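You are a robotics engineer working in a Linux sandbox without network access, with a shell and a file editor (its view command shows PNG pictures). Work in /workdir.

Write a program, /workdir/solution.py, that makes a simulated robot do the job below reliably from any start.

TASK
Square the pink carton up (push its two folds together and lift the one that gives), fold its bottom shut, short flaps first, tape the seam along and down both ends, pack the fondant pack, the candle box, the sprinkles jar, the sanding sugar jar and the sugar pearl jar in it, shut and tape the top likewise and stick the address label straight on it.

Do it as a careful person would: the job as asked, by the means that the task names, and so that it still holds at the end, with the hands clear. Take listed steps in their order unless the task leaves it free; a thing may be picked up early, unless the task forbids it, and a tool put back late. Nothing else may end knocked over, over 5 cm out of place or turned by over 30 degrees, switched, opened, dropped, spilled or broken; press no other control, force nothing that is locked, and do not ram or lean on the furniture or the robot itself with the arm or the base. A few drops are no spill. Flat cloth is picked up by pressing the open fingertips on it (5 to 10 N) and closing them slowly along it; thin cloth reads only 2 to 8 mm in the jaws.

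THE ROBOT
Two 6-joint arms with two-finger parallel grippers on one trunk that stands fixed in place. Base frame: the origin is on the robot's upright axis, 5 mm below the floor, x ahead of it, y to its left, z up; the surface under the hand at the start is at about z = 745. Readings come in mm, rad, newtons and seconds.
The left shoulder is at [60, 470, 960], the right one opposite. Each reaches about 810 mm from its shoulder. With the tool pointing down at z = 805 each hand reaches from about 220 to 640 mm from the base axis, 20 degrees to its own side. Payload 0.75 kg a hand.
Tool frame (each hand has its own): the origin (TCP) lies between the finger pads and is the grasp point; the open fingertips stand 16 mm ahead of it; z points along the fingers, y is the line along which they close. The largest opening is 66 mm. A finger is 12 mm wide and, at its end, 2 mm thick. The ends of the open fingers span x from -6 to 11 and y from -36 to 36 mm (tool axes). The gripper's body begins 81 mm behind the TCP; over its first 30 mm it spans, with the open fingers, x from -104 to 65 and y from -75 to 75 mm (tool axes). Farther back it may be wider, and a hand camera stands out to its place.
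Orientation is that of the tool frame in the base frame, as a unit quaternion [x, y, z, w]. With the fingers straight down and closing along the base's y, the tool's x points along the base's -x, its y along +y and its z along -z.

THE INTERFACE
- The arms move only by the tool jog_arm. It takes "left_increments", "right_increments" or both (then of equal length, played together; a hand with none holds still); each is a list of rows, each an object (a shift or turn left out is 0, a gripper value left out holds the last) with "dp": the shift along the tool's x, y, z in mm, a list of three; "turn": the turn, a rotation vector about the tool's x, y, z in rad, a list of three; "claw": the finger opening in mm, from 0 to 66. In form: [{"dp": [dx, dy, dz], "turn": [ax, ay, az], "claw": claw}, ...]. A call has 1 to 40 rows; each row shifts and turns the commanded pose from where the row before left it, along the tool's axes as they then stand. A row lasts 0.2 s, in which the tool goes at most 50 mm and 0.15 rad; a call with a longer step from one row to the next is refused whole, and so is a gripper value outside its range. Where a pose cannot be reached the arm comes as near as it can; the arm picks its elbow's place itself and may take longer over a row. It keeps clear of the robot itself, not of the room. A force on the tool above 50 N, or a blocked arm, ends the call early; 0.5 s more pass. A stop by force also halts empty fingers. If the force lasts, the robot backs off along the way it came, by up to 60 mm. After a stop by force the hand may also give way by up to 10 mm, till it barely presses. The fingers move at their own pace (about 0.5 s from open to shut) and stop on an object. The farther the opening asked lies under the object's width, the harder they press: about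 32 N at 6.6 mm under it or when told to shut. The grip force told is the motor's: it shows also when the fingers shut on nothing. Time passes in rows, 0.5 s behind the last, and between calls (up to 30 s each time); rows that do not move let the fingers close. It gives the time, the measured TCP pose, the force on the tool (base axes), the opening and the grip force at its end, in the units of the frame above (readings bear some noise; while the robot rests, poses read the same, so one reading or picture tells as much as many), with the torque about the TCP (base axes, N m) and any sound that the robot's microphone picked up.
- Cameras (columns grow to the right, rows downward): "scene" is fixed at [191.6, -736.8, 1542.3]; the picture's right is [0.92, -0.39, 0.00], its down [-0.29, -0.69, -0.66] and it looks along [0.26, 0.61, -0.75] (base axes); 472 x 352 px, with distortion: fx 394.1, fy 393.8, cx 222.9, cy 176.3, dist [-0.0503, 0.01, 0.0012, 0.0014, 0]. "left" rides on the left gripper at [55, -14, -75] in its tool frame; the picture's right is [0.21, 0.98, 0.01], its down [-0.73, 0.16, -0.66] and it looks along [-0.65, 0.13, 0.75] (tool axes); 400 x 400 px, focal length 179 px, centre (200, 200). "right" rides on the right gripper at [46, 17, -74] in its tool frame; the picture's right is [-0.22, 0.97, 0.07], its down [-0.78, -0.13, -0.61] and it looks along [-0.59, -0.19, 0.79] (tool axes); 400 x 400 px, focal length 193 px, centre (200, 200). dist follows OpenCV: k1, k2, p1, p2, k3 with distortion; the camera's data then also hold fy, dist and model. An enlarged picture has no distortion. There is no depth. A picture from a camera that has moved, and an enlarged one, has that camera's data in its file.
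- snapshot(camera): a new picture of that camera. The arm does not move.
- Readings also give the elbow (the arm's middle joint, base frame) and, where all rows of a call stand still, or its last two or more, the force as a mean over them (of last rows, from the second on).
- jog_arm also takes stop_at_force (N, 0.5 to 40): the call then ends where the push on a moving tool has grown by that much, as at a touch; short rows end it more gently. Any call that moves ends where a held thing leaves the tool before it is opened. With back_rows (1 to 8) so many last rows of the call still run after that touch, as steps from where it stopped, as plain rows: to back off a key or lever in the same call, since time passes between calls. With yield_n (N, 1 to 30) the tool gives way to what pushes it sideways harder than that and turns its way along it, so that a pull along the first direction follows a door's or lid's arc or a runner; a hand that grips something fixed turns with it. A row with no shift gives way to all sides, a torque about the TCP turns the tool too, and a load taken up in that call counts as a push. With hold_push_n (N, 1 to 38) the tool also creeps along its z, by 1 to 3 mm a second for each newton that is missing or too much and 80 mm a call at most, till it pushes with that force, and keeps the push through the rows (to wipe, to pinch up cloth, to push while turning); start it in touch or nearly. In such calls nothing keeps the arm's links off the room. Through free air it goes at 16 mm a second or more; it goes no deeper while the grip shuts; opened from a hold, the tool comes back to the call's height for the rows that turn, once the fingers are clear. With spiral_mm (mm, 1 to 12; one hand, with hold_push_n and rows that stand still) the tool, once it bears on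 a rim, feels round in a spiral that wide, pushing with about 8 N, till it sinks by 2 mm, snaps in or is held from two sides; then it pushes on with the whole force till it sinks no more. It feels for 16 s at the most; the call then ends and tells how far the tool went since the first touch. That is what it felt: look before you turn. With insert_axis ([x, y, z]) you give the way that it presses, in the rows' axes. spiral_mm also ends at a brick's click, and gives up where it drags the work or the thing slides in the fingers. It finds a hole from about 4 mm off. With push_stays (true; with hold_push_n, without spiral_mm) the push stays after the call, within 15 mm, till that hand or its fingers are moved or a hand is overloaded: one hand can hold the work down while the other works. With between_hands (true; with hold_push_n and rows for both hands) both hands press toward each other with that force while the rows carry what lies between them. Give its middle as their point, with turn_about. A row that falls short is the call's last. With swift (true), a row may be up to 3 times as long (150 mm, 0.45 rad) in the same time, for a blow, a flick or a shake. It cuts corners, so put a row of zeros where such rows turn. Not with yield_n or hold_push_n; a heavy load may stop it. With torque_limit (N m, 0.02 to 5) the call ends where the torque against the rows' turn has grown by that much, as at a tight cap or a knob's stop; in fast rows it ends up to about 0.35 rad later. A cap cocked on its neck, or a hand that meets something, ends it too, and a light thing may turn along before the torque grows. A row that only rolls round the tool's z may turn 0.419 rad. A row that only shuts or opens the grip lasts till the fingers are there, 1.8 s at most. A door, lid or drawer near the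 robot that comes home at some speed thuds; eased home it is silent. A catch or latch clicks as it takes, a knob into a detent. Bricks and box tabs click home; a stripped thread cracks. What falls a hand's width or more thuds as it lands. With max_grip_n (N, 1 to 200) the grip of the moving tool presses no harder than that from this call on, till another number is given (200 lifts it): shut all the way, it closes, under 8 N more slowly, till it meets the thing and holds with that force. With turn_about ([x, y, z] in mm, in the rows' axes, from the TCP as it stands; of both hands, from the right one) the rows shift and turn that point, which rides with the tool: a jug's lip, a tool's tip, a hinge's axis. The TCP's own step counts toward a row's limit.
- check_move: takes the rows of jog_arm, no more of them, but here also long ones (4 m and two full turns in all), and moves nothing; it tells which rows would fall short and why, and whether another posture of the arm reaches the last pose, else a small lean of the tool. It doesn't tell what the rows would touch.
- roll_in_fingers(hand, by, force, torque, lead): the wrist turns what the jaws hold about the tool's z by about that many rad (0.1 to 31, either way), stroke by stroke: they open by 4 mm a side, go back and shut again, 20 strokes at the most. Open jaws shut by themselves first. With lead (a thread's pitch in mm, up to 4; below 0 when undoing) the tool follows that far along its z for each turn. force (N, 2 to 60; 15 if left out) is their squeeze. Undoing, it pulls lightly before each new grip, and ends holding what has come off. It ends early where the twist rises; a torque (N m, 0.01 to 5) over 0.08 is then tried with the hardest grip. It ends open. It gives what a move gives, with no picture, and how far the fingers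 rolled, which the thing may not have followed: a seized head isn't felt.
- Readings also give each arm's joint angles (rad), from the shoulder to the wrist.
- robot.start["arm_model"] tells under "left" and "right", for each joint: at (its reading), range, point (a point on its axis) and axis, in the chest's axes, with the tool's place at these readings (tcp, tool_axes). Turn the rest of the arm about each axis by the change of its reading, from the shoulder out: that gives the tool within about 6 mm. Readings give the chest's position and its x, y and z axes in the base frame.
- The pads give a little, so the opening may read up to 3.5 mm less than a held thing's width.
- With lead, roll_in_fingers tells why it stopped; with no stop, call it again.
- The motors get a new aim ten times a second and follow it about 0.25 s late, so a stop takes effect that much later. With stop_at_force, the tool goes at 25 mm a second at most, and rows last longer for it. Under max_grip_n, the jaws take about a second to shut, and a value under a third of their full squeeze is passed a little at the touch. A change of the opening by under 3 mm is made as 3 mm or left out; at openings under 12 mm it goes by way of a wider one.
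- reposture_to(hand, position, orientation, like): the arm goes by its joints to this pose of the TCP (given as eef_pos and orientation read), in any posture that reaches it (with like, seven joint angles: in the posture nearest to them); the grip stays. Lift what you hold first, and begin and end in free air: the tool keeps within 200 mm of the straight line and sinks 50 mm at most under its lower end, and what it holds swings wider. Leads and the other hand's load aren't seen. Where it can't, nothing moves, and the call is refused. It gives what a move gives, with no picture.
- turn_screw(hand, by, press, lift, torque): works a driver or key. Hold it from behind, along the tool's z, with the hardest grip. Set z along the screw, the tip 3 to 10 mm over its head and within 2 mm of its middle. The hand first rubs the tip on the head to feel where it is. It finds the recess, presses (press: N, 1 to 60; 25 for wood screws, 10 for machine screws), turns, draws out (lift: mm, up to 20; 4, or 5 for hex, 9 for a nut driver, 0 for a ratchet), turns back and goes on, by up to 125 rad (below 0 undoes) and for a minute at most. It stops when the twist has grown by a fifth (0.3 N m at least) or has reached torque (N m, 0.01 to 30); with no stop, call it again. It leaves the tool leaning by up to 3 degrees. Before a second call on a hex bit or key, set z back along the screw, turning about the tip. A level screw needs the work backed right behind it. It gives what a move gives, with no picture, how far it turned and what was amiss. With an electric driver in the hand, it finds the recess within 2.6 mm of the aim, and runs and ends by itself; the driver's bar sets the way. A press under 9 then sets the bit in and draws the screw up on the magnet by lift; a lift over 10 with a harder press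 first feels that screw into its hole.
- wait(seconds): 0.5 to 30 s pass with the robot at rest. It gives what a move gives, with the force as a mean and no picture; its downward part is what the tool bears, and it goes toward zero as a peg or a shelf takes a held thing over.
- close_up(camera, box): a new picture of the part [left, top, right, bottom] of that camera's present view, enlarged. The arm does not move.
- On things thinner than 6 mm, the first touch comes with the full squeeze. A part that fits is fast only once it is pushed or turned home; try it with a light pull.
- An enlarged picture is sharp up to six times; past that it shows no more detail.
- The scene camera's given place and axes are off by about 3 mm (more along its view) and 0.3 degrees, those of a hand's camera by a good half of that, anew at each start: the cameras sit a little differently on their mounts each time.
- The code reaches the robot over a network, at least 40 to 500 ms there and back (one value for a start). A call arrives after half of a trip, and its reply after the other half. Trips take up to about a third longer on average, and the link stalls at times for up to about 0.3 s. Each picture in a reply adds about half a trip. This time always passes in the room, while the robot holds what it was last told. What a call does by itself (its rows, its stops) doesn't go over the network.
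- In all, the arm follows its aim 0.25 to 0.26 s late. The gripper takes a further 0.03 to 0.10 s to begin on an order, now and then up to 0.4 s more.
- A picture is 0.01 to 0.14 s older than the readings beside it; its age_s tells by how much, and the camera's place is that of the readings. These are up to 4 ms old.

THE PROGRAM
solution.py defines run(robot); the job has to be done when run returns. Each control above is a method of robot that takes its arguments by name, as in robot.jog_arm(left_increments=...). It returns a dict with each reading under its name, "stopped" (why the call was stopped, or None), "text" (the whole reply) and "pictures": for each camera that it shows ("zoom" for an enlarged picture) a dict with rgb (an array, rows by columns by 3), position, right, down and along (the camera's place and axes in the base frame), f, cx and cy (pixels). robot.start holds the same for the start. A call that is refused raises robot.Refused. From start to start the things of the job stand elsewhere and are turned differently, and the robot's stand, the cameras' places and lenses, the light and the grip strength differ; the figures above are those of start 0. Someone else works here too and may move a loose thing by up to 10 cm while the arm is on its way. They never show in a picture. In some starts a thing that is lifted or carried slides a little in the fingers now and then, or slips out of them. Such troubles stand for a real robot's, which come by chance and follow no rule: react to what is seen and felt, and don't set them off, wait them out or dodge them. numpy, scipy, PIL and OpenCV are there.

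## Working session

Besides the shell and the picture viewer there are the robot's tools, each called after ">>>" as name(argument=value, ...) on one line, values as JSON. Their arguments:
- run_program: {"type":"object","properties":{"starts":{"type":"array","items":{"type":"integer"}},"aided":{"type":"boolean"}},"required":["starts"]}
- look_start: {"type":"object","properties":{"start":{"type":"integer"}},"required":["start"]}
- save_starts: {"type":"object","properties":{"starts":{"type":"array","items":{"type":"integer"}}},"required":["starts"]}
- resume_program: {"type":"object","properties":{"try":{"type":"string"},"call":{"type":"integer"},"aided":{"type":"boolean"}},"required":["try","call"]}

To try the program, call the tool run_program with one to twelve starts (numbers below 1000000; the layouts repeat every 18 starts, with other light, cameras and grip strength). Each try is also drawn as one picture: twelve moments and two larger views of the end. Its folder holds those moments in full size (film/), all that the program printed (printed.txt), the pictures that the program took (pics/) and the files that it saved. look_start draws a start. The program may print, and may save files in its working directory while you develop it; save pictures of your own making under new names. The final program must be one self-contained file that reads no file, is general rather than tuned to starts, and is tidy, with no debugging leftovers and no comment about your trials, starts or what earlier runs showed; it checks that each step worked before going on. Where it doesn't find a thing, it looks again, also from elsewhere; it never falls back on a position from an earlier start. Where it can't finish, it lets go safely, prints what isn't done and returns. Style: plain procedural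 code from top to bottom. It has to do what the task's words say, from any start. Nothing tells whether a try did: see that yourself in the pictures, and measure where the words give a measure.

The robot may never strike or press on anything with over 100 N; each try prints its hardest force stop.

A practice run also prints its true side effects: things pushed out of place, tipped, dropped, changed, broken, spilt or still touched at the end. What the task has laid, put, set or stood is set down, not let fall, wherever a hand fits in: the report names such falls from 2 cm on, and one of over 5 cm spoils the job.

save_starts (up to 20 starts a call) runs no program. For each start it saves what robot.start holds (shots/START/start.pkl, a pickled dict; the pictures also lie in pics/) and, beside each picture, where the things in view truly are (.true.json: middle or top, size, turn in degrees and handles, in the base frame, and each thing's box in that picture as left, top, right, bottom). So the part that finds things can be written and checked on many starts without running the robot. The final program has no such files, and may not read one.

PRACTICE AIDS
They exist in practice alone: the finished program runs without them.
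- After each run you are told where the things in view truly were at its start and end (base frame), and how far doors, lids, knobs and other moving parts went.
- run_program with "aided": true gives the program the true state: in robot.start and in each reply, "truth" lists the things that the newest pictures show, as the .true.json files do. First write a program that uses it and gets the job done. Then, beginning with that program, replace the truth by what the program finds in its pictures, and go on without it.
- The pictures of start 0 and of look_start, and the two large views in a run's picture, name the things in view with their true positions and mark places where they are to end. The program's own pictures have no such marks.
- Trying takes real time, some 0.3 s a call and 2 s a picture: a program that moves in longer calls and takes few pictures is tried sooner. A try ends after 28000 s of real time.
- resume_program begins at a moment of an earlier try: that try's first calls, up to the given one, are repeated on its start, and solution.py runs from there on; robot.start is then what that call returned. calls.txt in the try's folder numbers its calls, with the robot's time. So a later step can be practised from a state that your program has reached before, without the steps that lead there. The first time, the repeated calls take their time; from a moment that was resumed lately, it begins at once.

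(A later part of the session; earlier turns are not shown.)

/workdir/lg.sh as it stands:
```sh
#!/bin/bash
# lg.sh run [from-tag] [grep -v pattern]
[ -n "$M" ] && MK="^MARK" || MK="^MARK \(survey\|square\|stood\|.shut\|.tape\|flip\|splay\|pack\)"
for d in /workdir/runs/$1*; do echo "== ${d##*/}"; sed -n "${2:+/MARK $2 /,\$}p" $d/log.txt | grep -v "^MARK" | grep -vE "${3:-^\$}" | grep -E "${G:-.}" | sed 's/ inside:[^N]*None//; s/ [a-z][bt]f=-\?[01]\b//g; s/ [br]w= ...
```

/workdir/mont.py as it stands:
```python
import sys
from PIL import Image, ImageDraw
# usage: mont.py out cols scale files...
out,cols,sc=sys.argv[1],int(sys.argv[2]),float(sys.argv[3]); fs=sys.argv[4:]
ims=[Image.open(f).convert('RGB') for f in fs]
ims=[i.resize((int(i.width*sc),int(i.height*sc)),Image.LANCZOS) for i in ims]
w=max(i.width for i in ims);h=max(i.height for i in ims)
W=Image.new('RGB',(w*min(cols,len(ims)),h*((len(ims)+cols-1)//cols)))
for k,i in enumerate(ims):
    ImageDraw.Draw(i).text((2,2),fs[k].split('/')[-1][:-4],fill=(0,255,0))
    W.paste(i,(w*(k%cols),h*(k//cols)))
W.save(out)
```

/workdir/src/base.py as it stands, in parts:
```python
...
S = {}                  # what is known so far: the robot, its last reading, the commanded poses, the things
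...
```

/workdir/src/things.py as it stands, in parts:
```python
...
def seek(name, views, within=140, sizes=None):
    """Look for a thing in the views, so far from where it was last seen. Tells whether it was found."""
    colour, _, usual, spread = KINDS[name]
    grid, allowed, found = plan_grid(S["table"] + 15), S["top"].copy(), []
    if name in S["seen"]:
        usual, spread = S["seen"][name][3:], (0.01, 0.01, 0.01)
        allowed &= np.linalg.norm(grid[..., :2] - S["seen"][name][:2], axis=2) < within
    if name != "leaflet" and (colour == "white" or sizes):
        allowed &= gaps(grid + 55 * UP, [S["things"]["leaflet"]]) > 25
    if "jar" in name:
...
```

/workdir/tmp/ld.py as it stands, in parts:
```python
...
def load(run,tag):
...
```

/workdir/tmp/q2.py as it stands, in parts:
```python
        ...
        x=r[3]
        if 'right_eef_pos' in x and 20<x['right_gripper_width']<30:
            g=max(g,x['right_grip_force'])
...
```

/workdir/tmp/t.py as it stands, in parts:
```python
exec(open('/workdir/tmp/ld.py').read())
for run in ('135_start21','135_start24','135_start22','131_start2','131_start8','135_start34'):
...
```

```bash
cd /workdir && cat src/see.py src/carton.py
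```

```text
# ---------------------------------------------------------------- pictures

def with_tints(view):
    """Add each pixel's brightness and its tint: red and blue against green, which shade hardly changes."""
    smooth = cv2.GaussianBlur(view["rgb"].astype(np.float32), (0, 0), 0.7)
    level = np.log(smooth + 4)
    return dict(view, smooth=smooth, tint=level[..., ::2] - level[..., 1:2], light=smooth.max(2))


def as_view(camera, picture):
    """A picture with its camera's place; a hand's camera is noted by its place on the hand and the arm's joints."""
    view = dict(camera=camera, rgb=picture["rgb"], f=picture["f"], fy=picture.get("fy", picture["f"]),
                cx=picture["cx"] - 0.5, cy=picture["cy"] - 0.5, dist=picture.get("dist"))
    p, R = np.array(picture["position"], float), np.column_stack([picture[key] for key in ("right", "down", "along")])
    if camera in HANDS:
        tcp, axes = read_pose(camera)
        p, R, view["q"] = axes.T @ (p + S["base"][camera] - tcp), axes.T @ R, joints(camera) - S["offset"][camera]
    return placed(with_tints(dict(view, mount=(p, R))))


def placed(view):
    """The view with its camera put where the calibration says that it is."""
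    camera = view["camera"]
    p, R = view["mount"][0] + S["mount"][camera][:3], rotmat(S["mount"][camera][3:]) @ view["mount"][1]
    if camera in HANDS:
        tcp, axes = arm_points(camera, view["q"] + S["offset"][camera])[2:]
        p, R = tcp + axes @ p, axes @ R
    return dict(view, eye=p, axes=R)


def snap(camera):
    return as_view(camera, S["robot"].snapshot(camera=camera)["pictures"][camera])


def enlarged(view, p, half):
    """A new picture of the part of a view that shows what lies within `half` of the point p."""
    size = np.flip(view["light"].shape)
    reach = int(np.clip(half * view["f"] / np.linalg.norm(p - view["eye"]), 35, 150))
    u, v = np.clip(project(view, p), reach, size - reach).astype(int).tolist()
    return as_view(view["camera"], S["robot"].close_up(camera=view["camera"], box=[u - reach, v - reach, u + reach, v + reach])["pictures"]["zoom"])


def project(view, points):
    d = (points - view["eye"]) @ view["axes"]
    x, y = np.moveaxis(np.clip(d[..., :2] / np.maximum(d[..., 2:], 1), -20, 20), -1, 0)
    if view["dist"] is not None:
        k1, k2, p1, p2, k3 = view["dist"]
        r = np.minimum(x * x + y * y, 1.5)
        gain = 1 + r * (k1 + r * (k2 + r * k3))
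        x, y = x * gain + 2 * p1 * x * y + p2 * (r + 2 * x * x), y * gain + p1 * (r + 2 * y * y) + 2 * p2 * x * y
    return np.stack([view["cx"] + view["f"] * x, view["cy"] + view["fy"] * y], -1)


def sample(image, pixels):
    """The image's values at a table of pixel places, NaN outside it."""
    return cv2.remap(np.asarray(image, np.float32), pixels.astype(np.float32), None, cv2.INTER_LINEAR,
                     borderValue=(np.nan,) * 4)


def looking(p, target, roll):
    """A way point from which a hand's camera sees the target in the part of its picture that the fingers leave free."""
    line = target - p
    return way(p, aim(line, x=spin(line, roll) @ vec(-1, 0, -1)) @ spin(vec(0, 1, 0), 18), 66)


def likeness(view, tint, spread):
    """For each pixel, how like its tint is to the one given: from 0 to 1."""
    return np.exp(-0.5 * (((view["tint"] - tint) / spread) ** 2).sum(2)).astype(np.float32)


def swollen(mask, pixels):
    return cv2.dilate(mask.astype(np.uint8), np.ones((2 * pixels + 1,) * 2, np.uint8)) > 0


def blackish(view):
    """Where the picture shows broad, nearly black things such as the robot itself."""
    return swollen(~swollen(view["light"] > 88, 4), 7)


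def pink(view, shade=0.0):
    """How pink each pixel is; card that stands in its own shade looks redder by `shade`."""
    return np.where(blackish(view), np.nan, likeness(view, S["pink"][view["camera"]] + (shade, 0), (0.12 + shade, 0.08)))


# ---------------------------------------------------------------- fitting shapes to pictures

def rims(faces):
    """Points along the edges of four-cornered faces."""
    t = np.linspace(0.06, 0.94, 8)[:, None]
    return faces[:, :, None] * (1 - t) + np.roll(faces, -1, 1)[:, :, None] * t


def covered(view, faces):
    """The pixels that the faces cover."""
    mask = np.zeros(view["light"].shape, np.uint8)
    for ring in project(view, np.concatenate([faces[:, :, None], rims(faces)], 2)):
        cv2.fillPoly(mask, [np.round(ring.reshape(-1, 2) * 8).astype(np.int32)], 1, shift=3)
    return mask


def agreement(views, maps, faces):
    """How much the maps show inside the faces' outline, and how much just outside it."""
    inside, around = [[0]], [[0]]
    for view, shown in zip(views, maps):
        mask, slack = covered(view, faces) > 0, 2 + int(2 * view["f"] / np.linalg.norm(rims(faces) - view["eye"], axis=-1).min())
        inside.append(shown[mask])
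        around.append(shown[swollen(mask, slack + 4) & ~swollen(mask, slack)].round())
    return np.nanmean(np.concatenate(inside)), np.nanmean(np.concatenate(around))


def outline(view, faces, shown, reach):
    """Seek the faces' outline in the map `shown`, up to `reach` pixels from where it is expected.

    Gives which of the points along the edges were found, where, and the outline's normals there."""
    pixels = project(view, rims(faces))
    along = np.gradient(pixels, axis=2)
    normal = along[..., ::-1] * (1, -1) / np.maximum(np.linalg.norm(along, axis=-1, keepdims=True), 1e-6)
    inward = project(view, 0.95 * rims(faces) + 0.05 * faces.mean(1)[:, None, None]) - pixels
    normal = (normal * np.where((normal * inward).sum(-1, keepdims=True) > 0, -1, 1)).reshape(-1, 1, 2)
    pixels = pixels.reshape(-1, 1, 2)
    free = sample(covered(view, faces), pixels + normal * vec(2.5, 4)[:, None]).sum(1) < 0.3
    side = int(4 + reach * 0.6)
    steps = 0.5 * np.arange(-2 * reach - side, 2 * reach + side + 1)
    profile = sample(shown, pixels + normal * steps[:, None])
    means = np.lib.stride_tricks.sliding_window_view(profile, side, 1).mean(2)
    drop = np.nan_to_num(means[:, :-side - 1] - means[:, side + 1:])
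    best = (drop * (1 - 0.3 * (steps[side:-side] / reach) ** 2)).argmax(1)
    found = np.flatnonzero(free & (drop[np.arange(len(best)), best] > 0.5))
    if not len(found):
        return found, np.zeros((0, 2)), np.zeros((0, 2))
    at, normal = pixels[found] + normal[found] * steps[side + best[found], None, None], normal[found]
    for _ in range(2):
        colours = np.nan_to_num(sample(view["smooth"], at + normal * np.linspace(-3, 3, 13)[:, None])) + 1
        inside, outside = colours[:, :2].mean(1), colours[:, -2:].mean(1)
        own = inside - outside * ((inside * outside).sum(1) / (outside * outside).sum(1))[:, None]
        share = np.einsum("nkc,nc->nk", colours[:, 2:-2], own) / ((own * own).sum(1, keepdims=True) + 1)
        at = at + normal * 0.5 * (np.clip(share, 0, 1) - 0.5).sum(1)[:, None, None]
    return found, at[:, 0], normal[:, 0]


def fit(scene, x, spread, maps, reaches):
    """Adjust the numbers x till the outlines of scene(x), a list of views and faces, lie on those in the maps.

    `spread` tells how far each number may be off at first. Gives the numbers, how far they may still be off, and for
    each view how many points agree."""
    first, spread = np.array(x, float), np.array(spread, float)
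    change = np.zeros(len(first))
    for reach in reaches:
        edges = [outline(view, faces, shown, reach) for (view, faces), shown in zip(scene(first + spread * change), maps)]

        def misses(trial):
            return [((project(view, rims(faces).reshape(-1, 3)[found]) - at) * normal).sum(1)
                    for (view, faces), (found, at, normal) in zip(scene(first + spread * trial), edges)]

        miss, step = np.concatenate(misses(change)), np.zeros(len(first))
        J = np.column_stack([(np.concatenate(misses(change + nudge)) - miss) / 1e-3 for nudge in 1e-3 * np.eye(len(first))])
        for scale in reach * vec(1, 0.5, 0.3, 0.25, 0.25):
            weight = 1 / (scale ** 2 + (miss + J @ step) ** 2) / 3
            certainty = J.T @ (weight[:, None] * J) + np.eye(len(first))
            step = -np.linalg.solve(certainty, J.T @ (weight * miss) + change)
        change += step
    S["edges"] = edges, misses(change)
    return (first + spread * change, spread * np.sqrt(np.diag(np.linalg.inv(certainty))),
            np.array([(np.abs(miss) < 1.5).sum() for miss in misses(change)]))


# ---------------------------------------------------------------- seeing the carton

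FLAPS = ("near", "left", "far", "right")


def tube_faces(folds, corner=90, open_below=True):
    """The carton about its middle: x along the seam, z along the tube; the upper flaps are folded in as given."""
    side = 76.7 * heading(corner)
    corners = [vec(-111.7, 0, 0) - side, vec(-111.7, 0, 0) + side, vec(111.7, 0, 0) + side, vec(111.7, 0, 0) - side]
    faces = [] if open_below else [corners - 49 * UP]
    for i, fold in enumerate(folds):
        p, q, hinge = corners[i], corners[(i + 1) % 4], (48, 52)[i % 2] * UP
        along = unit(q - p)
        ray, low = 74 * spin(along, fold) @ UP, hinge + (73 if open_below else 1) * UP
        faces += [(p - low, q - low, q + hinge, p + hinge),
                  hinge + np.array([p + 4 * along, q - 4 * along, q - 4 * along + ray, p + 4 * along + ray])]
    return np.array(faces)


def lying_faces(x, y, yaw, corner):
    """The carton lying on a long wall, whose middle is at x, y."""
    faces = tube_faces((0, 0, 0, 0), corner) + 78.2 * heading(corner)
    return faces @ np.array([heading(yaw), UP, heading(yaw + 90)]) + (x, y, S["table"])


def standing_faces(x, y, yaw, corner, *folds):
    return tube_faces(folds, corner, S["height"] > 150) @ spin(UP, yaw).T + (x, y, S["table"] + S["height"] - 50.5)


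def match_carton(shape, first, spread):
    """Fit shape(numbers) to the pink in new pictures. Gives the numbers, and whether they fit well."""
    views, first, spread = [snap(camera) for camera in HANDS + ("scene",)], np.array(first, float), np.array(spread, float)
    maps = [pink(view, 0.05) for view in views]
    gains = [np.nan_to_num(shown - 0.4) / (covered(view, shape(*first)).sum() + 3000) for view, shown in zip(views, maps)]

    def overlap(numbers):
        faces = shape(*numbers)
        return sum(gain[covered(view, faces) > 0].sum() for view, gain in zip(views, gains))

    def scene(numbers):
        faces = shape(*numbers)
        return [(view, faces) for view in views]

    nudges = np.pad(lattice((-1, 1, 3), (-1, 1, 3), (-0.6, 0.6, 3)), ((0, 0), (0, len(first) - 3)))
    for steps in ((20, 12, 8, 5), (80, 50, 35, 20, 20, 12, 12, 8, 5)):
        numbers = first
        for step in steps:
            numbers = max(numbers + step * nudges, key=overlap)
        for fold in np.eye(len(first))[4:]:
            numbers = numbers + fold * max(range(-130, 91, 10), key=lambda by: overlap(numbers + by * fold) - abs(by) / 8000 - (abs(numbers @ fold + by) > 95))
        numbers, doubt, agree = fit(scene, numbers, spread, maps, (8, 6, 4, 3, 2))
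        inside, around = agreement(views, maps, shape(*numbers))
        carton_log(shape, numbers, views, inside, around, agree)
        if inside > 0.45 and around < 0.1:
            return numbers, True
    return numbers, False


def stand_back(hands=HANDS):
    """Take the hands up and aside, to where their cameras see the work place."""
    places = {"left": vec(330, 290 if S["carton blocks"] else 130, 290), "right": vec(260, -380, 300)}
    travel(**{hand: onto(hand, looking(places[hand] + S["table"] * UP, S["work"] + vec(0, -30, 60), 0)) for hand in hands})


def see_flat_carton():
    S["flat"], found = match_carton(lambda *numbers: flat_faces(*numbers, S["table"]), S["flat"], (12, 12, 5))
    if not found:
        raise Failed("the flat carton is not to be seen")


def carton_box():
    """The middle between the upper hinges of the standing carton, the way along its seam and the way to the left."""
    x, y, yaw = S["standing"][:3]
    return vec(x, y, S["table"] + S["height"]), heading(yaw), heading(yaw + 90)


def locate_carton():
    S["standing"], found = match_carton(standing_faces, np.r_[S["standing"][:3], 90, S["folds"]], (12, 12, 5, 3, 5, 5, 5, 5))
    if not found:
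        raise Failed("the carton does not stand as it should")
    return carton_box()


def see_carton():
    top = carton_box()[0]
    travel(right=onto("right", looking(top + (-90, -60, 225), top, 0)))
    return locate_carton()
```

```bash
cd /workdir && ./lg.sh 135_start35 splay | cut -c1-210 | head -120
```

```text
== 135_start35
[315] carton [411 -169 -15 92 -48 -54 -46 -52] err [-0.4 0.6 0.3] 88 in 0.85 out 0.01 [73 74 17]
[315] TRUE fbf=90 rbf=90 btf=-53 ftf=-50 ltf=-45 rtf=-49 carton:[398 -247 786] y164 t90
[319] restate right [15 -16 -3 -6 -3 14] [12 -9 -6 -4 0 12]
[323] carton [417 -224 -15 92 -49 -52 -46 -52] err [0.3 0.2 0.2] 88 in 0.85 out 0.01 [70 72 15]
[323] TRUE fbf=90 rbf=90 btf=-53 ftf=-50 ltf=-45 rtf=-49 carton:[403 -302 786] y165 t90
[327] seen fondant pack [271 58 -88] err [-0.8 0.2 0.3] sc 0.71 [0.1 0.2] box 0.87 0.00
[328] seen fondant pack [272 58 -88] err [-0.8 -0.2 -0 ] sc 0.73 [0.1 0.1] box 1.00 0.00
[331] grip fondant pack | r p[273 55 758] e[2 -2 -5] F[5 14 1] w45.2
 [332] stopped in row 3 (right hand): the held thing left the tool; the commanded pose is now the measured one
 [340] left hand out of reach, approached as far as the arm can: row 4 (row 4: the arm would meet the other arm; short by 7.0 mm and 0.0 rad)
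refused it found no way there; nothing moved
[340] restate left [0 0 0 0 0 0] [0 0 0 0 0 0]
 [342] left hand out of reach, approached as far as the arm can: row 1 (row 1: the arm would meet the other arm; short by 24.0 mm and 0.052 rad)
RETRY pack Stopped('a hand was out of reach')
[343] TRUE bbf=90 fbf=90 rbf=90 btf=-53 ftf=-50 rtf=-49 carton:[403 -302 786] y165 t90
refused it found no way there; nothing moved
[343] restate left [0 0 0 0 0 0] [0 0 0 0 0 0]
refused it found no way there; nothing moved
[343] restate right [0 0 0 0 0 0] [0 0 0 0 0 0]
 [344] left hand out of reach, approached as far as the arm can: row 3 (row 3: the arm would meet the other arm; short by 4.0 mm and 0.0 rad)
[347] restate left [-74 -27 -22 -30 15 24] [-3 -18 -20 0 4 8]
[348] restate right [36 -15 -9 -53 0 62] [11 -10 -7 -4 -4 12]
[353] carton [416 -224 -15 92 -49 -51 -46 -51] err [-0 -0.3 0.2] 88 in 0.83 out 0.02 [64 69 68]
[353] TRUE fbf=90 rbf=90 btf=-53 ftf=-50 ltf=-45 rtf=-49 carton:[403 -302 786] y165 t90
[357] seen fondant pack [273 59 86] err [-1.2 0.3 0.8] sc 0.75 [0.1 0.2] box 0.85 0.00
[358] seen fondant pack [273 58 85] err [-1.2 -0.4 0.5] sc 0.76 [0.1 0.1] box 1.00 0.00
[361] grip fondant pack | r p[273 56 759] e[1 -2 -5] F[0 4 1] w45.2
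[364] put | r p[414 -233 771] e[0 -2 0] F[2 0 2] w45.2
[369] carton [416 -224 -15 92 -50 -53 -46 -52] err [-0.1 0 0.1] 88 in 0.80 out 0.02 [67 71 70]
[369] TRUE fbf=90 rbf=90 btf=-53 ftf=-50 ltf=-45 rtf=-49 carton:[403 -302 786] y165 t90
[374] seen blue jar [426 257 -90] err [-20.8 2.8 0 ] sc 0.49 [0.2 0.2] jar 0.35 0.09
[379] seen candle box [279 234 35] err [-0.9 -1.2 -0.5] sc 0.79 [0.1 0.1] box 0.97 0.00
[380] seen candle box [279 234 35] err [-1.1 -1 -1 ] sc 0.75 [0.1 0.1] box 0.99 0.00
[383] grip candle box | l p[279 232 757] e[0 -2 -2] F[1 -1 4] w40.8
shift candle box left 87 [301.4 30.4 760.3]
[386] put | l p[300 30 758] e[-1 0 -2] F[0 0 4] w40.6
[392] carton [416 -224 -15 91 -50 -53 -46 -51] err [0.1 -0.1 0.2] 88 in 0.81 out 0.02 [66 69 72]
[392] TRUE fbf=90 rbf=90 btf=-53 ftf=-50 ltf=-45 rtf=-49 carton:[403 -302 786] y165 t90
[396] seen candle box [299 30 77] err [-0.8 0.5 0.7] sc 0.77 [0.1 0.1] box 0.85 0.00
[397] seen candle box [299 30 77] err [-1.1 0 0.8] sc 0.76 [0.1 0.1] box 0.98 0.00
[400] grip candle box | r p[299 28 756] e[0 -2 -3] F[-3 -7 2] w40.6
[403] put | r p[415 -233 798] e[1 -1 1] F[0 0 4] w40.6
[408] carton [416 -224 -15 92 -50 -54 -46 -52] err [-0.1 -0.1 0.2] 88 in 0.79 out 0.02 [62 70 67]
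[408] TRUE fbf=90 rbf=90 btf=-53 ftf=-50 ltf=-45 rtf=-49 lw=88 carton:[403 -302 786] y165 t90
[413] seen red jar [426 332 -90] err [-1 -0.2 0 ] sc 0.82 [0.1 0.1] jar 0.91 0.00
[418] carton [416 -224 -15 91 -50 -51 -46 -51] err [-0.1 -0.1 0.3] 88 in 0.79 out 0.02 [55 67 63]
[418] TRUE fbf=90 rbf=90 btf=-53 ftf=-50 ltf=-45 rtf=-49 lw=88 carton:[403 -302 786] y165 t90
[423] seen red jar [426 332 -90] err [-1.2 0.1 0 ] sc 0.81 [0.1 0.1] jar 0.97 0.00
[426] grip red jar | l p[425 332 794] e[-1 1 -1] F[2 -1 6] w42.7
shift red jar left 87 [301.4 30.4 796.6]
[429] put | l p[301 30 796] e[0 1 -1] F[0 -2 2] w42.7
[435] carton [416 -225 -15 92 -49 -53 -46 -51] err [0.1 -0.6 0.2] 88 in 0.79 out 0.02 [64 69 66]
[435] TRUE fbf=90 rbf=90 btf=-53 ftf=-50 ltf=-45 rtf=-49 lw=88 carton:[403 -302 786] y165 t90
[439] seen red jar [299 30 -90] err [-0.9 -0.8 0 ] sc 0.71 [0.1 0.1] jar 0.84 0.00
[442] grip red jar | r p[298 30 794] e[0 0 -1] F[0 1 2] w42.7
[445] put | r p[469 -273 803] e[0 1 0] F[3 0 2] w42.7
[450] carton [418 -225 -15 91 -50 -53 -46 -51] err [-0.2 -0.1 0.2] 88 in 0.77 out 0.02 [68 73 70]
[450] TRUE fbf=90 rbf=90 btf=-53 ftf=-50 ltf=-45 rtf=-49 lw=88 carton:[405 -303 786] y165 t90
[453] restate right [-16 -6 -2 16 0 -17] [-12 -3 -6 12 0 -11]
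[456] seen blue jar [426 253 -90] err [-21.3 -1.1 0 ] sc 0.45 [0.2 0.2] jar 0.48 0.09
[459] grip blue jar | l p[424 252 793] e[-1 0 -1] F[-1 1 3] w0.0
[469] restate left [2 0 -41 0 9 0] [0 -6 -20 0 5 0]
[472] seen blue jar [436 231 -90] err [-11.7 -23.3 0 ] sc 0.42 [0.2 0.2] jar 0.43 0.05
[472] seen blue jar [448 255 71] err [0.3 0.7 0 ] sc 0.83 [0.2 0.1] lying jar 0.87 0.06
lid 0.52849394 0.8
[477] carton [418 -225 -14 91 -49 -52 -46 -51] err [-0.3 -0.1 0.2] 88 in 0.77 out 0.02 [67 70 72]
[477] TRUE fbf=90 rbf=90 btf=-53 ftf=-50 ltf=-45 rtf=-49 lw=88 carton:[405 -303 786] y165 t90
[482] seen blue jar [447 254 71] err [-0.6 0 0 ] sc 0.85 [0.1 0.1] lying jar 0.98 0.00
lid 0.8814019 0.8888889
[487] carton [418 -225 -14 91 -49 -53 -46 -51] err [-0.4 -0.1 0.2] 88 in 0.77 out 0.02 [68 73 72]
[487] TRUE fbf=90 rbf=90 btf=-53 ftf=-50 ltf=-45 rtf=-49 lw=88 carton:[405 -303 786] y165 t90
[492] seen blue jar [447 253 72] err [-0.6 -0.8 0 ] sc 0.82 [0.1 0.1] lying jar 0.95 0.01
lid 0.5 0.88172746
[497] carton [418 -225 -15 91 -50 -52 -46 -51] err [-0 -0.2 0.2] 88 in 0.77 out 0.02 [66 72 68]
[497] TRUE fbf=90 rbf=90 btf=-53 ftf=-50 ltf=-45 rtf=-49 lw=88 carton:[405 -303 786] y165 t90
[502] seen blue jar [447 254 71] err [-0.6 0.3 0 ] sc 0.84 [0.1 0.1] lying jar 0.97 0.00
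lid 0.8472222 0.8888889
[507] carton [418 -225 -14 91 -49 -52 -46 -51] err [-0.2 -0.3 0.2] 88 in 0.77 out 0.02 [70 73 69]
[507] TRUE fbf=90 rbf=90 btf=-53 ftf=-50 ltf=-45 rtf=-49 lw=88 carton:[405 -303 786] y165 t90
[512] seen blue jar [447 253 72] err [-0.5 -0.7 0 ] sc 0.83 [0.1 0.2] lying jar 0.95 0.01
lid 0.5565864 0.8649631
[517] carton [418 -225 -14 91 -50 -53 -46 -51] err [-0 -0.1 0.3] 88 in 0.77 out 0.02 [69 73 70]
[517] TRUE fbf=90 rbf=90 btf=-53 ftf=-50 ltf=-45 rtf=-49 lw=88 carton:[405 -303 786] y165 t90
[522] seen blue jar [446 254 71] err [-0.8 0.2 0 ] sc 0.83 [0.1 0.1] lying jar 0.96 0.00
lid 0.8680556 0.8888889
[527] carton [418 -225 -15 91 -49 -53 -46 -51] err [-0.1 -0.2 0.2] 88 in 0.77 out 0.02 [67 73 69]
[527] TRUE fbf=90 rbf=90 btf=-53 ftf=-50 ltf=-45 rtf=-49 lw=88 carton:[405 -303 786] y165 t90
[532] seen blue jar [447 253 72] err [-0.7 -0.7 0 ] sc 0.82 [0.1 0.2] lying jar 0.95 0.02
lid 0.42556423 0.944987
[537] carton [418 -225 -15 91 -50 -53 -46 -51] err [-0 -0.1 0.2] 88 in 0.77 out 0.02 [69 72 71]
[537] TRUE fbf=90 rbf=90 btf=-53 ftf=-50 ltf=-45 rtf=-49 lw=88 carton:[405 -303 786] y165 t90
[542] seen blue jar [446 254 71] err [-1 0.2 0 ] sc 0.84 [0.1 0.1] lying jar 0.97 0.00
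lid 0.8489583 0.8888889
[547] carton [418 -225 -15 91 -49 -53 -46 -51] err [-0.2 0 0.2] 88 in 0.77 out 0.02 [71 72 70]
[547] TRUE fbf=90 rbf=90 btf=-53 ftf=-50 ltf=-45 rtf=-49 lw=88 carton:[405 -303 786] y165 t90
[552] seen blue jar [447 253 72] err [-0.6 -0.9 0 ] sc 0.82 [0.1 0.1] lying jar 0.94 0.02
lid 0.5 0.9427083
[557] carton [418 -225 -15 91 -49 -53 -46 -51] err [-0.3 -0 0.2] 88 in 0.77 out 0.02 [71 72 72]
[557] TRUE fbf=90 rbf=90 btf=-53 ftf=-50 ltf=-45 rtf=-49 lw=88 carton:[405 -303 786] y165 t90
[562] seen blue jar [447 254 71] err [-0.6 0.5 0 ] sc 0.84 [0.1 0.1] lying jar 0.97 0.00
lid 0.8680556 0.8888889
RETRY pack Failed('the blue jar could not be packed')
[564] TRUE fbf=90 rbf=90 btf=-53 ftf=-50 ltf=-45 rtf=-49 carton:[405 -303 786] y165 t90
[565] restate left [0 0 0 0 0 0] [0 0 -3 2 2 0]
[566] restate right [0 0 0 0 0 0] [3 0 -3 0 -1 5]
[574] carton [418 -225 -15 91 -50 -53 -46 -51] err [-0.2 -0.3 0.2] 88 in 0.77 out 0.02 [66 70 68]
[574] TRUE fbf=90 rbf=90 btf=-53 ftf=-50 ltf=-45 rtf=-49 lw=88 carton:[405 -303 786] y165 t90
[579] seen blue jar [447 254 72] err [-0.4 -0.2 0 ] sc 0.81 [0.1 0.2] lying jar 0.95 0.02
lid 0.5 0.8105469
[584] carton [418 -225 -14 91 -49 -53 -46 -51] err [-0.2 -0.1 0.2] 88 in 0.77 out 0.02 [67 72 70]
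[584] TRUE fbf=90 rbf=90 btf=-53 ftf=-50 ltf=-45 rtf=-49 lw=88 carton:[405 -303 786] y165 t90
[587] restate right [-16 -13 3 15 4 -13] [-7 -6 -4 7 4 -2]
[590] seen blue jar [447 254 71] err [-0.7 0.2 0 ] sc 0.84 [0.1 0.1] lying jar 0.97 0.00
lid 0.8871528 0.8888889
[595] carton [418 -225 -15 91 -49 -53 -46 -51] err [-0.2 -0.2 0.2] 88 in 0.77 out 0.02 [72 73 68]
[595] TRUE fbf=90 rbf=90 btf=-53 ftf=-50 ltf=-45 rtf=-49 lw=88 carton:[405 -303 786] y165 t90
[600] seen blue jar [447 253 72] err [-0.5 -0.6 0 ] sc 0.83 [0.1 0.1] lying jar 0.95 0.01
lid 0.5 0.890842
[605] carton [418 -225 -15 91 -49 -52 -46 -51] err [-0.4 0 0.2] 88 in 0.77 out 0.02 [66 72 73]
```

```bash
cd /workdir && cat src/dev.py | head -160; cat tmp/ld.py; cat pp.py; ls -d *135* tries/*135* 2>/dev/null | head
```

```text
# ================================================================ practice harness
import json, pickle, copy, os, time as _time
np.set_printoptions(precision=1,suppress=True,linewidth=200)
_LOG=open('log.txt','a')
def log(*a):
    print(*a,file=_LOG); _LOG.flush()
TR={}
class Dev:
    def __init__(s,robot,n=0):
        s.r=robot; s.n=n; s.start=robot.start; s.Refused=robot.Refused; s.take(robot.start); s.rec=open('rec.pkl','ab')
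    def take(s,r):
        if r.get('truth'):
            for t in r['truth']: t['n']=s.n; TR[t['name'].replace('pink carton ','')]=t
    def __getattr__(s,name):
        f=getattr(s.r,name)
        def g(**k):
            r=f(**k); s.n+=1; s.take(r)
            d={a:b for a,b in r.items() if a not in('pictures',)}
            d['pics']={c:{a:b for a,b in p.items() if a!='rgb'} for c,p in r.get('pictures',{}).items()}
            for c,p in r.get('pictures',{}).items():
                cv2.imwrite(f'p{s.n:04d}.png',p['rgb'][:,:,::-1])
            pickle.dump((s.n,name,{a:b for a,b in k.items() if 'incre' not in a},d,copy.deepcopy({k:S.get(k) for k in('command','trim')+STATE})),s.rec); s.rec.flush()
            extra=[l for l in r.get('text','').split('\n') if l and not l.startswith(('time','left_','right_','chest','left joints','right joints','stops so far'))]
            if extra and name not in('snapshot','close_up'): log(f'  [{s.n}]',' | '.join(extra)[:260])
            return r
        return g
def mark(tag):
    n=S['robot'].n
    pickle.dump((n,{k:v for k,v in S.items() if k!='robot'},TR),open(f'state_{tag}.pkl','wb'))
    log('MARK',tag,'call',n,'t',S['reading']['time'],_time.strftime('%H:%M:%S'))
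def dev_begin(robot,run=None,tag=None):
    if run is None:
        begin(Dev(robot)); return
    import glob
    n,st,tr=pickle.load(open(sorted(glob.glob(f'/workdir/runs/{run}*/state_{tag}.pkl'),key=len)[0],'rb'))
    TR.update(tr); S.update(st); S['robot']=Dev(robot,n)
    [t.setdefault('lying',False) for t in S['things'].values()]
    for k in STATE: S.setdefault(k,{h:np.zeros(6) for h in HANDS})
    if 'left_eef_pos' in robot.start: S['reading']=robot.start
def rep(tag='',hands=HANDS):
    s=f"[{S['robot'].n}] {tag} t={S['reading']['time']}"
    for h in ([hands] if isinstance(hands,str) else hands):
        s+=f" | {h[0]} p{pose(h)[0].astype(int)} e{(pose(h)[0]-aimed(h)[0]).round().astype(int)} F{force(h).astype(int)} M{(10*moment(h)).round().astype(int)} w{opening(h)}"
    log(s)
def _proj(c,P):
    d=np.asarray(P,float)-c['position']; z=d@c['along']
    return np.array([c['cx']+c['f']*(d@c['right'])/z,c['cy']+c['f']*(d@c['down'])/z]),c['f']/z
def peek(P,half=220,tag=''):
    if 'devcam' not in S: S['devcam']={k:v for k,v in S['robot'].snapshot(camera='scene')['pictures']['scene'].items() if k!='rgb'}
    (u,v),k=_proj(S['devcam'],P); w=min(half*k,235); h=w*0.745
    u=np.clip(u,w,472-w); v=np.clip(v,h,352-h)
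    S['robot'].close_up(camera='scene',box=[int(u-w),int(v-h),int(u+w),int(v+h)])
    tell(tag)
def tell(tag=''):
    n=S['robot'].n
    s=' '.join(f"{''.join(w[0] for w in k.split())}={t['now']:.0f}" for k,t in sorted(TR.items(),key=lambda e:e[0].split()[::-1]) if 'now' in t and t['n']==n)
    for k in ("pink carton",):
        t=TR.get(k)
        if t and t['n']==n: s+=f" {k[-6:]}:{np.array(t.get('centre',t.get('top'))).astype(int)} y{t['yaw']:.0f} t{t.get('tilt')}"
    log(f'[{n}] {tag} TRUE',s)
def dev_at(robot,run,n,tag):
    """resume at call n (a picture call, or one followed by another call) of a run"""
    import glob
    dev_begin(robot,run,tag); S['robot'].n=n
    for t in TR.values(): t['n']=min(t['n'],n-1)
    with open(sorted(glob.glob(f'/workdir/runs/{run}*/rec.pkl'),key=len)[0],'rb') as f:
        while True:
            r=pickle.load(f)
            if r[0]<=n and 'left_eef_pos' in r[3]: S['reading']=r[3]
            if r[0]==n+1: S.update(r[4]); break

OFF6={'left':np.radians([-1,.8,-.7,2.4,.7,-3.7]),'right':np.radians([-1.5,1.4,-1.5,2.7,2.9,4.7])}
def adopt(off=OFF6):
    S['offset']=off; S['aim']={h:joints_for(h,*S['command'][h],joints(h))+off[h] for h in HANDS}; S['lead']={h:np.zeros(6) for h in HANDS}; S['trim']={h:np.zeros(6) for h in HANDS}
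def true_carton():
    """origin = centre of the front wall's inner face; axes a,b,n; wall angle"""
    n0=max(t['n'] for k,t in TR.items() if 'flap' in k or 'wall' in k); ts={k:t for k,t in TR.items() if t['n']==n0}
    th=next((t['now'] if k!='back wall' else 180-t['now'] for k,t in ts.items() if 'wall' in k),None)
    if th is None: th=TR['left wall']['now']
    d=vec(np.cos(np.radians(th)),0,np.sin(np.radians(th))); A=[];B=[]
    mid={'front':vec(0,0,0),'back':150*d,'left':vec(-110,0,0)+75*d,'right':vec(110,0,0)+75*d}; nn=vec(d[2],0,-d[0]); o={'front':-UP,'back':UP,'left':-nn,'right':nn}
    for k,t in ts.items():
        w=k.split()
        if w[-1]=='wall': A.append(mid[w[0]]+1.5*o[w[0]]); B.append(t['centre'])
        if k=='pink carton': A.append(-1.5*UP); B.append(t['centre'])
        if w[-1]=='flap': A.append(mid[w[0]]+1.5*o[w[0]]+vec(0,(1 if w[1]=='top' else -1)*(47 if w[0] in HANDS else 50.5),0)); B.append(t['pivot'])
    A=np.array(A);B=np.array(B); R=Rotation.align_vectors(B-B.mean(0),A-A.mean(0))[0].as_matrix()
    return B.mean(0)-R@A.mean(0),R,th
def frame(end=-1):
    """middle of the long flaps' hinges at the upper end, seam direction (pointing right or ahead), and the direction across"""
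    O,F,th=true_carton(); a=unit(F[:,0]*vec(1,1,0)); a*=np.sign(a@vec(1,-1,0))
    return O+F@vec(75*np.cos(np.radians(th)),50.5*np.sign(F[2,1]),75*np.sin(np.radians(th))),a,np.cross(UP,a)
def truth0(st):
    return {t['name'].replace('pink carton ',''):t for c in ('scene','left','right') for t in json.load(open(f'/workdir/shots/{st%18}/pics/000_{c}.true.json'))['things']}
def true_gun():
    """roller middle and gun axes in the right tool's frame"""
    g=TR['blue tape gun']; p,R=pose('right'); H=vec(*g['handles'][0]); G0=R@spin(vec(0,1,0),-10)@np.diag([-1.,1,-1])
    def f(r):
        G=rotmat(r)@G0
        return np.r_[H+G@vec(92.9,16.6,0)-g['centre'],wrap(bearing(G[:,0])-g['yaw'])*np.hypot(*G[:2,0]),np.degrees(np.arccos(G[2,2]))-g['tilt'],.5*(np.abs(G[2])@g['size']-np.diff(g['foot_top_z'])),r]
    G=rotmat(least_squares(f,vec(.01,.01,0)).x)@G0
    return R.T@(H+S['gauge']+G@vec(232,-33.5,0)-p),R.T@G
def gunrep(C,a,m):
    P,G=true_gun(); p,R=pose('right'); log('   roller',np.array([a,m,UP])@(p+R@P-C),'in hand',(P-ROLLER).round(),np.degrees(rotvec(G@np.diag([-1.,1,-1]))),'lean %.1f'%np.degrees(np.arctan2((R@G)[:,0]@a,-(R@G)[2,0])),'skew %.1f cant %.1f'%(np.degrees((R@G)[:,2]@a),np.degrees((R@G)[2,2])))
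def gauge():
    """shift from the true frame to the program's, by the flat carton"""
    O,F,th=true_carton(); S['gauge']=vec(*S['flat'][:2],S['table']+3)-O-75*F[:,0]; log('gauge',S['gauge'])
TN={'fondant pack':'fondant pack','candle box':'candle box','red jar':'sprinkles jar','blue jar':'sanding sugar jar','white jar':'sugar pearl jar','label':'address label','gun':'blue tape gun'}
def seen_log(k,n,score,doubt,agree):
    if 'gauge' not in S or TN.get(k) not in TR: return
    t=TR[TN[k]]; c=vec(*(t['handles'][0] if k=='gun' else t['centre']))+S['gauge']
    log(f"[{S['robot'].n}] seen {k}",n[:3].round(),'err',np.r_[n[:2]-c[:2],0 if 'jar' in k else wrap(n[2]-t['yaw']-90*(k=='label'),180)],f'sc {score:.2f}',doubt[:2],agree)
def carton_log(shape,n,views,inside,around,agree):
    e=''
    try:
        O,F,th=true_carton(); c={'lying_faces':O,'standing_faces':frame()[0]}.get(shape.__name__,O+75*F[:,0])+S['gauge']
        e=np.r_[n[:2]-c[:2],wrap(n[2]-bearing(F[:,0]),180)],round(th)
    except Exception as x: pass
    log(f"[{S['robot'].n}] carton",n.round(),'err',*e,f'in {inside:.2f} out {around:.2f}',agree); tell() if len(n)>4 else 0
    pickle.dump((shape.__name__,n,S.get('height'),[{k:x for k,x in v.items() if k not in('smooth','tint','light')} for v in views],copy.deepcopy(TR)),open(f"v{S['robot'].n:04d}.pkl",'wb'))
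    ims=[]
    for v in views:
        im=v['rgb'].copy()
        for ring in project(v,shape(*n)): cv2.polylines(im,[ring.round().astype(np.int32)],True,(0,255,0),1)
        ims.append(cv2.resize(im,(400,400)))
    cv2.imwrite(f"c{S['robot'].n:04d}.png",np.hstack(ims)[:,:,::-1])
def dev_from(robot,run,tag):
    """resume whichever try of the run(s) matches robot.start"""
    import glob
    best=[]
    for f in glob.glob(f'/workdir/runs/{run}*/state_{tag}.pkl'): best.append(pickle.load(open(f,'rb')))
    def far(b):
        if 'left_eef_pos' in robot.start: return sum(np.abs(np.subtract(b[1]['reading'][h+'_eef_pos'],robot.start[h+'_eef_pos'])).sum() for h in HANDS)
        return 0
    if 'left_eef_pos' not in robot.start and len(best)>1: robot.start=robot.wait(seconds=.5); k=1
    else: k=0
    n,st,tr=min(best,key=far); TR.update(tr); S.update(st); S['robot']=Dev(robot,n+k); [t.setdefault('lying',False) for t in S['things'].values()]
    if 'left_eef_pos' in robot.start: S['reading']=robot.start
def tips():
    C,a,m=S['box']; log('   tips',*[f"{h[0]}{(np.array([a,m,UP])@(pose(h)[0]+pose(h)[1]@vec(0,(opening(h)/2+1)*(-1 if h=='left' else 1),16)-C)).round()} F{(np.array([a,m,UP])@force(h)).round()}" for h in HANDS])
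def zoom(cam,P,half=40):
    v=snap(cam); u,w=project(v,P); k=half*v['f']/((P-v['eye'])@v['axes'][:,2]); k=max(k,20); u,w=np.clip([u,w],k,399-k)
    S['robot'].close_up(camera=cam,box=[int(u-k),int(w-k),int(u+k),int(w+k)]); log('zoom',S['robot'].n)
def rp(box):
    C,a,m=box; Mz=pose('right')[1][:,2]@moment('right'); peek(C,240)
    if 'blue tape gun' in TR and 'gauge' in S: C1,a1,m1=frame(); _LOG.write('Mz %.2f moved %s'%(Mz,(np.array([a,m])@(C1+S['gauge']-C)).round())); gunrep(C1+S['gauge'],a1,m1)
def far_view(C=None):
    C,a,m=frame() if C is None else C; P=C+113*a-25*UP
    ws=[looking(C+s*a+k*m+z*UP,P,r) for s,k,z in ((200,-130,40),(180,-130,40),(160,-130,30),(150,-130,30)) for r in (0,30,-30,60,-60,90,-90)]
    travel(right=onto('right',next(w for w in ws if reaches('right',w)))); zoom('right',P,70)
import os,sys,glob; os.chdir('/tmp')
exec(open('/workdir/solution.py').read())
log=print
def load(run,tag):
    global D,REC
    D=glob.glob(f'/workdir/runs/{run}*')[0]; n,st,tr=pickle.load(open(f'{D}/state_{tag}.pkl','rb')); S.update(st); TR.clear(); TR.update(tr)
    S['robot']=type('R',(),{'n':n}); REC={}
    with open(D+'/rec.pkl','rb') as f:
        while True:
            try: r=pickle.load(f)
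            except EOFError: break
            REC[r[0]]=r
def at(n):
    k=max(k for k in REC if k<=n and 'left_eef_pos' in REC[k][3]); S['reading']=REC[k][3]; S['robot'].n=n
    for k in sorted(REC):
        if k<=n:
            for t in REC[k][3].get('truth') or []: t['n']=k; TR[t['name'].replace('pink carton ','')]=t
def view(n):
    at(n); (c,p),=REC[n][3]['pics'].items()
    return as_view(c,dict(p,rgb=cv2.imread(f'{D}/p{n:04d}.png')[:,:,::-1].copy()))
import sys,glob,subprocess
# pp.py cols scale run:n,n,n ... (the first picture at or after each call)
fs=[]
for a in sys.argv[3:]:
    r,ns=a.split(':'); P=sorted(glob.glob(f'/workdir/runs/{r}/p0*.png') or glob.glob(f'/workdir/runs/{r}*/p0*.png'))
    fs+=[next((p for p in P if int(p[-8:-4])>=int(n)),P[-1]) for n in ns.split(',')]
subprocess.run(['python3','/workdir/mont.py','/workdir/tmp/a.png',sys.argv[1],sys.argv[2]]+fs)
```

```bash
cd /workdir && cat > tmp/t1.py <<'E'
exec(open('/workdir/tmp/ld.py').read())
load('135_start35','splay')
last=None
for k in sorted(REC):
    for t in REC[k][3].get('truth') or []:
        if t['name']=='sanding sugar jar':
            c=tuple(np.round(t['centre']).astype(int))
            if last is None or np.abs(np.subtract(c,last)).max()>3: print(k,c,t.get('tilt'),t['yaw'],t['size'])
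            last=c; lastk=k
    if k in (311,327,332,343,353,369,374): print(' at',k,'last seen',lastk)
print({k:v.round() for k,v in S['seen'].items()})
for k in range(329,352):
    r=REC[k]
    if 'left_eef_pos' in r[3]: print(k,r[1],np.round(r[3]['left_eef_pos']),np.round(r[3]['right_eef_pos']),r[3]['stopped'])
    else: print(k,r[1])
E
python3 -W ignore tmp/t1.py; python3 pp.py 4 1 135_start35:372,455,481,491
```

```text
1 (np.int64(401), np.int64(43), np.int64(767)) 0 103.0 [44.0, 44.0, 67.0]
45 (np.int64(403), np.int64(44), np.int64(815)) 0 103.0 [44.0, 44.0, 67.0]
46 (np.int64(353), np.int64(193), np.int64(832)) 1 89.0 [44.0, 44.0, 67.0]
47 (np.int64(353), np.int64(194), np.int64(770)) 0 89.0 [44.0, 44.0, 67.0]
48 (np.int64(357), np.int64(196), np.int64(919)) 2 89.0 [44.0, 44.0, 67.0]
49 (np.int64(340), np.int64(272), np.int64(1003)) 51 115.0 [44.0, 44.0, 67.0]
51 (np.int64(443), np.int64(217), np.int64(755)) 90 166.0 [44.0, 44.0, 67.0]
59 (np.int64(452), np.int64(251), np.int64(755)) 90 163.0 [44.0, 44.0, 67.0]
 at 311 last seen 311
 at 327 last seen 327
 at 332 last seen 332
 at 343 last seen 343
 at 353 last seen 353
 at 369 last seen 369
 at 374 last seen 374
{'leaflet': array([ 793., -420.,    1.,   40.,  420.,    2.]), 'label': array([540., 168.,  -9., 114.,  76.,  75.]), 'gun': array([ 359., -528.,  -27.,  128.,   20.,   44.]), 'fondant pack': array([272.,  58., -89.,  73.,  44.,  31.]), 'candle box': array([280., 235.,  36.,  77.,  40.,  26.]), 'red jar': array([383., 299., -90.,  42.,  42.,  66.]), 'blue jar': array([347., 196., -60.,  43.,  43.,  65.]), 'white jar': array([420., 171., -30.,  44.,  44.,  66.])}
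329 jog_arm [ 338.  290. 1035.] [274.  61. 801.] None
330 jog_arm [ 338.  290. 1035.] [277.  58. 760.] None
331 jog_arm [ 338.  290. 1035.] [278.  59. 757.] None
332 jog_arm [ 338.  289. 1035.] [280.  63. 815.] stopped in row 3 (right hand): the held thing left the tool; the commanded pose is now the measured one
333 jog_arm [ 338.  291. 1039.] [281.  66. 826.] None
334 jog_arm [ 338.  291. 1040.] [273.  49. 955.] None
335 jog_arm [ 338.  291. 1040.] [267.  35. 997.] None
336 jog_arm [ 302.  320. 1071.] [266.  34. 997.] None
337 snapshot
338 jog_arm [ 418.  190. 1064.] [267.  34. 997.] None
339 snapshot
340 jog_arm [ 350.   98. 1068.] [269.  32. 998.] None
341 snapshot
342 jog_arm [ 350.   98. 1068.] [269.  32. 998.] None
343 close_up
344 jog_arm [ 341.   89. 1093.] [ 270.   32. 1002.] None
345 jog_arm [ 335.   84. 1103.] [ 264.   18. 1031.] None
346 jog_arm [ 325.  268. 1025.] [ 268. -383. 1037.] None
347 reposture_to [ 334.  290. 1024.] [ 268. -383. 1036.] None
348 reposture_to [ 334.  290. 1024.] [ 264. -386. 1033.] None
349 jog_arm [ 342.  291. 1036.] [ 265. -385. 1035.] None
350 jog_arm [ 342.  291. 1037.] [ 333. -280. 1058.] None
351 snapshot
```

View /workdir/tmp/a.png

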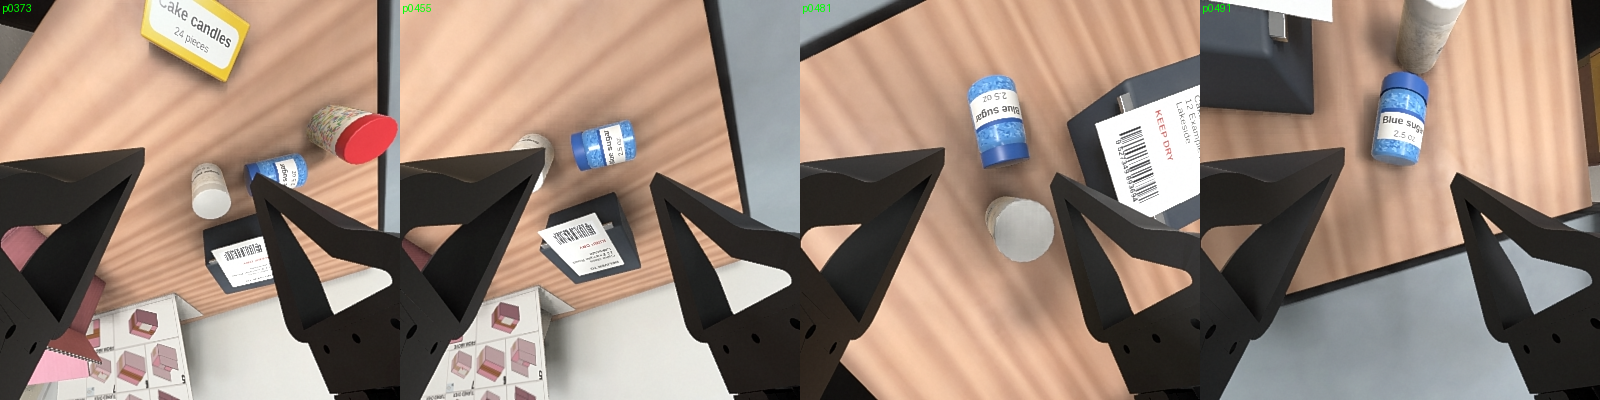

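```bash
cd /workdir && cat > tmp/t1.py <<'E'
exec(open('/workdir/tmp/ld.py').read())
load('135_start35','splay')
for k in range(40,52):
    r=REC[k]
    t=[t for t in r[3].get('truth') or [] if t['name']=='sanding sugar jar']
    if 'left_eef_pos' in r[3]: print(k,r[1],r[2],np.round(r[3]['left_eef_pos']),r[3]['left_gripper_width'],r[3]['left_grip_force'],r[3]['stopped'],r[3].get('heard'),r[3]['time'],t and np.round(t[0]['centre']), Rotation.from_quat(r[3]['left_orientation']).as_matrix()[:,2].round(2).tolist())
    else: print(k,r[1])
E
python3 -W ignore tmp/t1.py; grep -n "blue jar" runs/135_start35*/log.txt | head -8; python3 pp.py 3 1 135_start35:40,50,51
```

```text
40 snapshot
41 snapshot
42 jog_arm {} [393.  36. 838.] 66.0 0.0 None None 70.5 [401.  43. 767.] [-0.01, -0.07, -1.0]
43 jog_arm {} [398.  36. 798.] 66.0 0.0 None None 71.9 [401.  43. 767.] [-0.0, -0.07, -1.0]
44 jog_arm {'max_grip_n': 15} [398.  37. 796.] 42.3 15.3 None None 74.5 [402.  44. 767.] [-0.0, -0.07, -1.0]
45 jog_arm {} [399.  37. 845.] 42.3 15.1 None None 75.7 [403.  44. 815.] [-0.0, -0.07, -1.0]
46 jog_arm {} [350. 186. 860.] 42.3 15.5 None None 78.1 [353. 193. 832.] [0.02, -0.07, -1.0]
47 jog_arm {} [350. 188. 798.] 42.3 15.7 None None 80.1 [353. 194. 770.] [0.02, -0.06, -1.0]
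48 jog_arm {'max_grip_n': 200} [347. 186. 949.] 54.2 0.2 None None 82.9 [357. 196. 919.] [0.02, -0.08, -1.0]
49 jog_arm {} [ 339.  291. 1034.] 66.0 0.1 None None 85.5 [ 340.  272. 1003.] [-0.0, -0.81, -0.58]
50 jog_arm {} [ 339.  291. 1034.] 66.0 0.0 None None 86.6 [ 338.  272. 1003.] [-0.01, -0.81, -0.58]
51 jog_arm {} [475.  20. 869.] 66.0 0.1 None None 90.1 [443. 217. 755.] [0.23, -0.3, -0.93]
7:[41] seen blue jar [396.  45. -90.] err [-0.  -0.4  0. ] sc 0.77 [0.1 0.1] jar 0.95 0.04
8:[44] grip blue jar t=74.5 | l p[398  46 791] e[ 2  1 -3] F[ 6 -8  6] M[3 1 1] w42.3
9:shift blue jar left 38 [346.7 195.6 794.9]
188:[374] seen blue jar [426. 257. -90.] err [-20.8   2.8   0. ] sc 0.49 [0.2 0.2] jar 0.35 0.09
219:[456] seen blue jar [426. 253. -90.] err [-21.3  -1.1   0. ] sc 0.45 [0.2 0.2] jar 0.48 0.09
220:[459] grip blue jar t=734.0 | l p[424 252 793] e[-1  0 -1] F[-1  1  3] M[ 0  0 -1] w0.0
222:[472] seen blue jar [436. 231. -90.] err [-11.7 -23.3   0. ] sc 0.42 [0.2 0.2] jar 0.43 0.05
223:[472] seen blue jar [448. 255.  71.] err [0.3 0.7 0. ] sc 0.83 [0.2 0.1] lying jar 0.87 0.06
```

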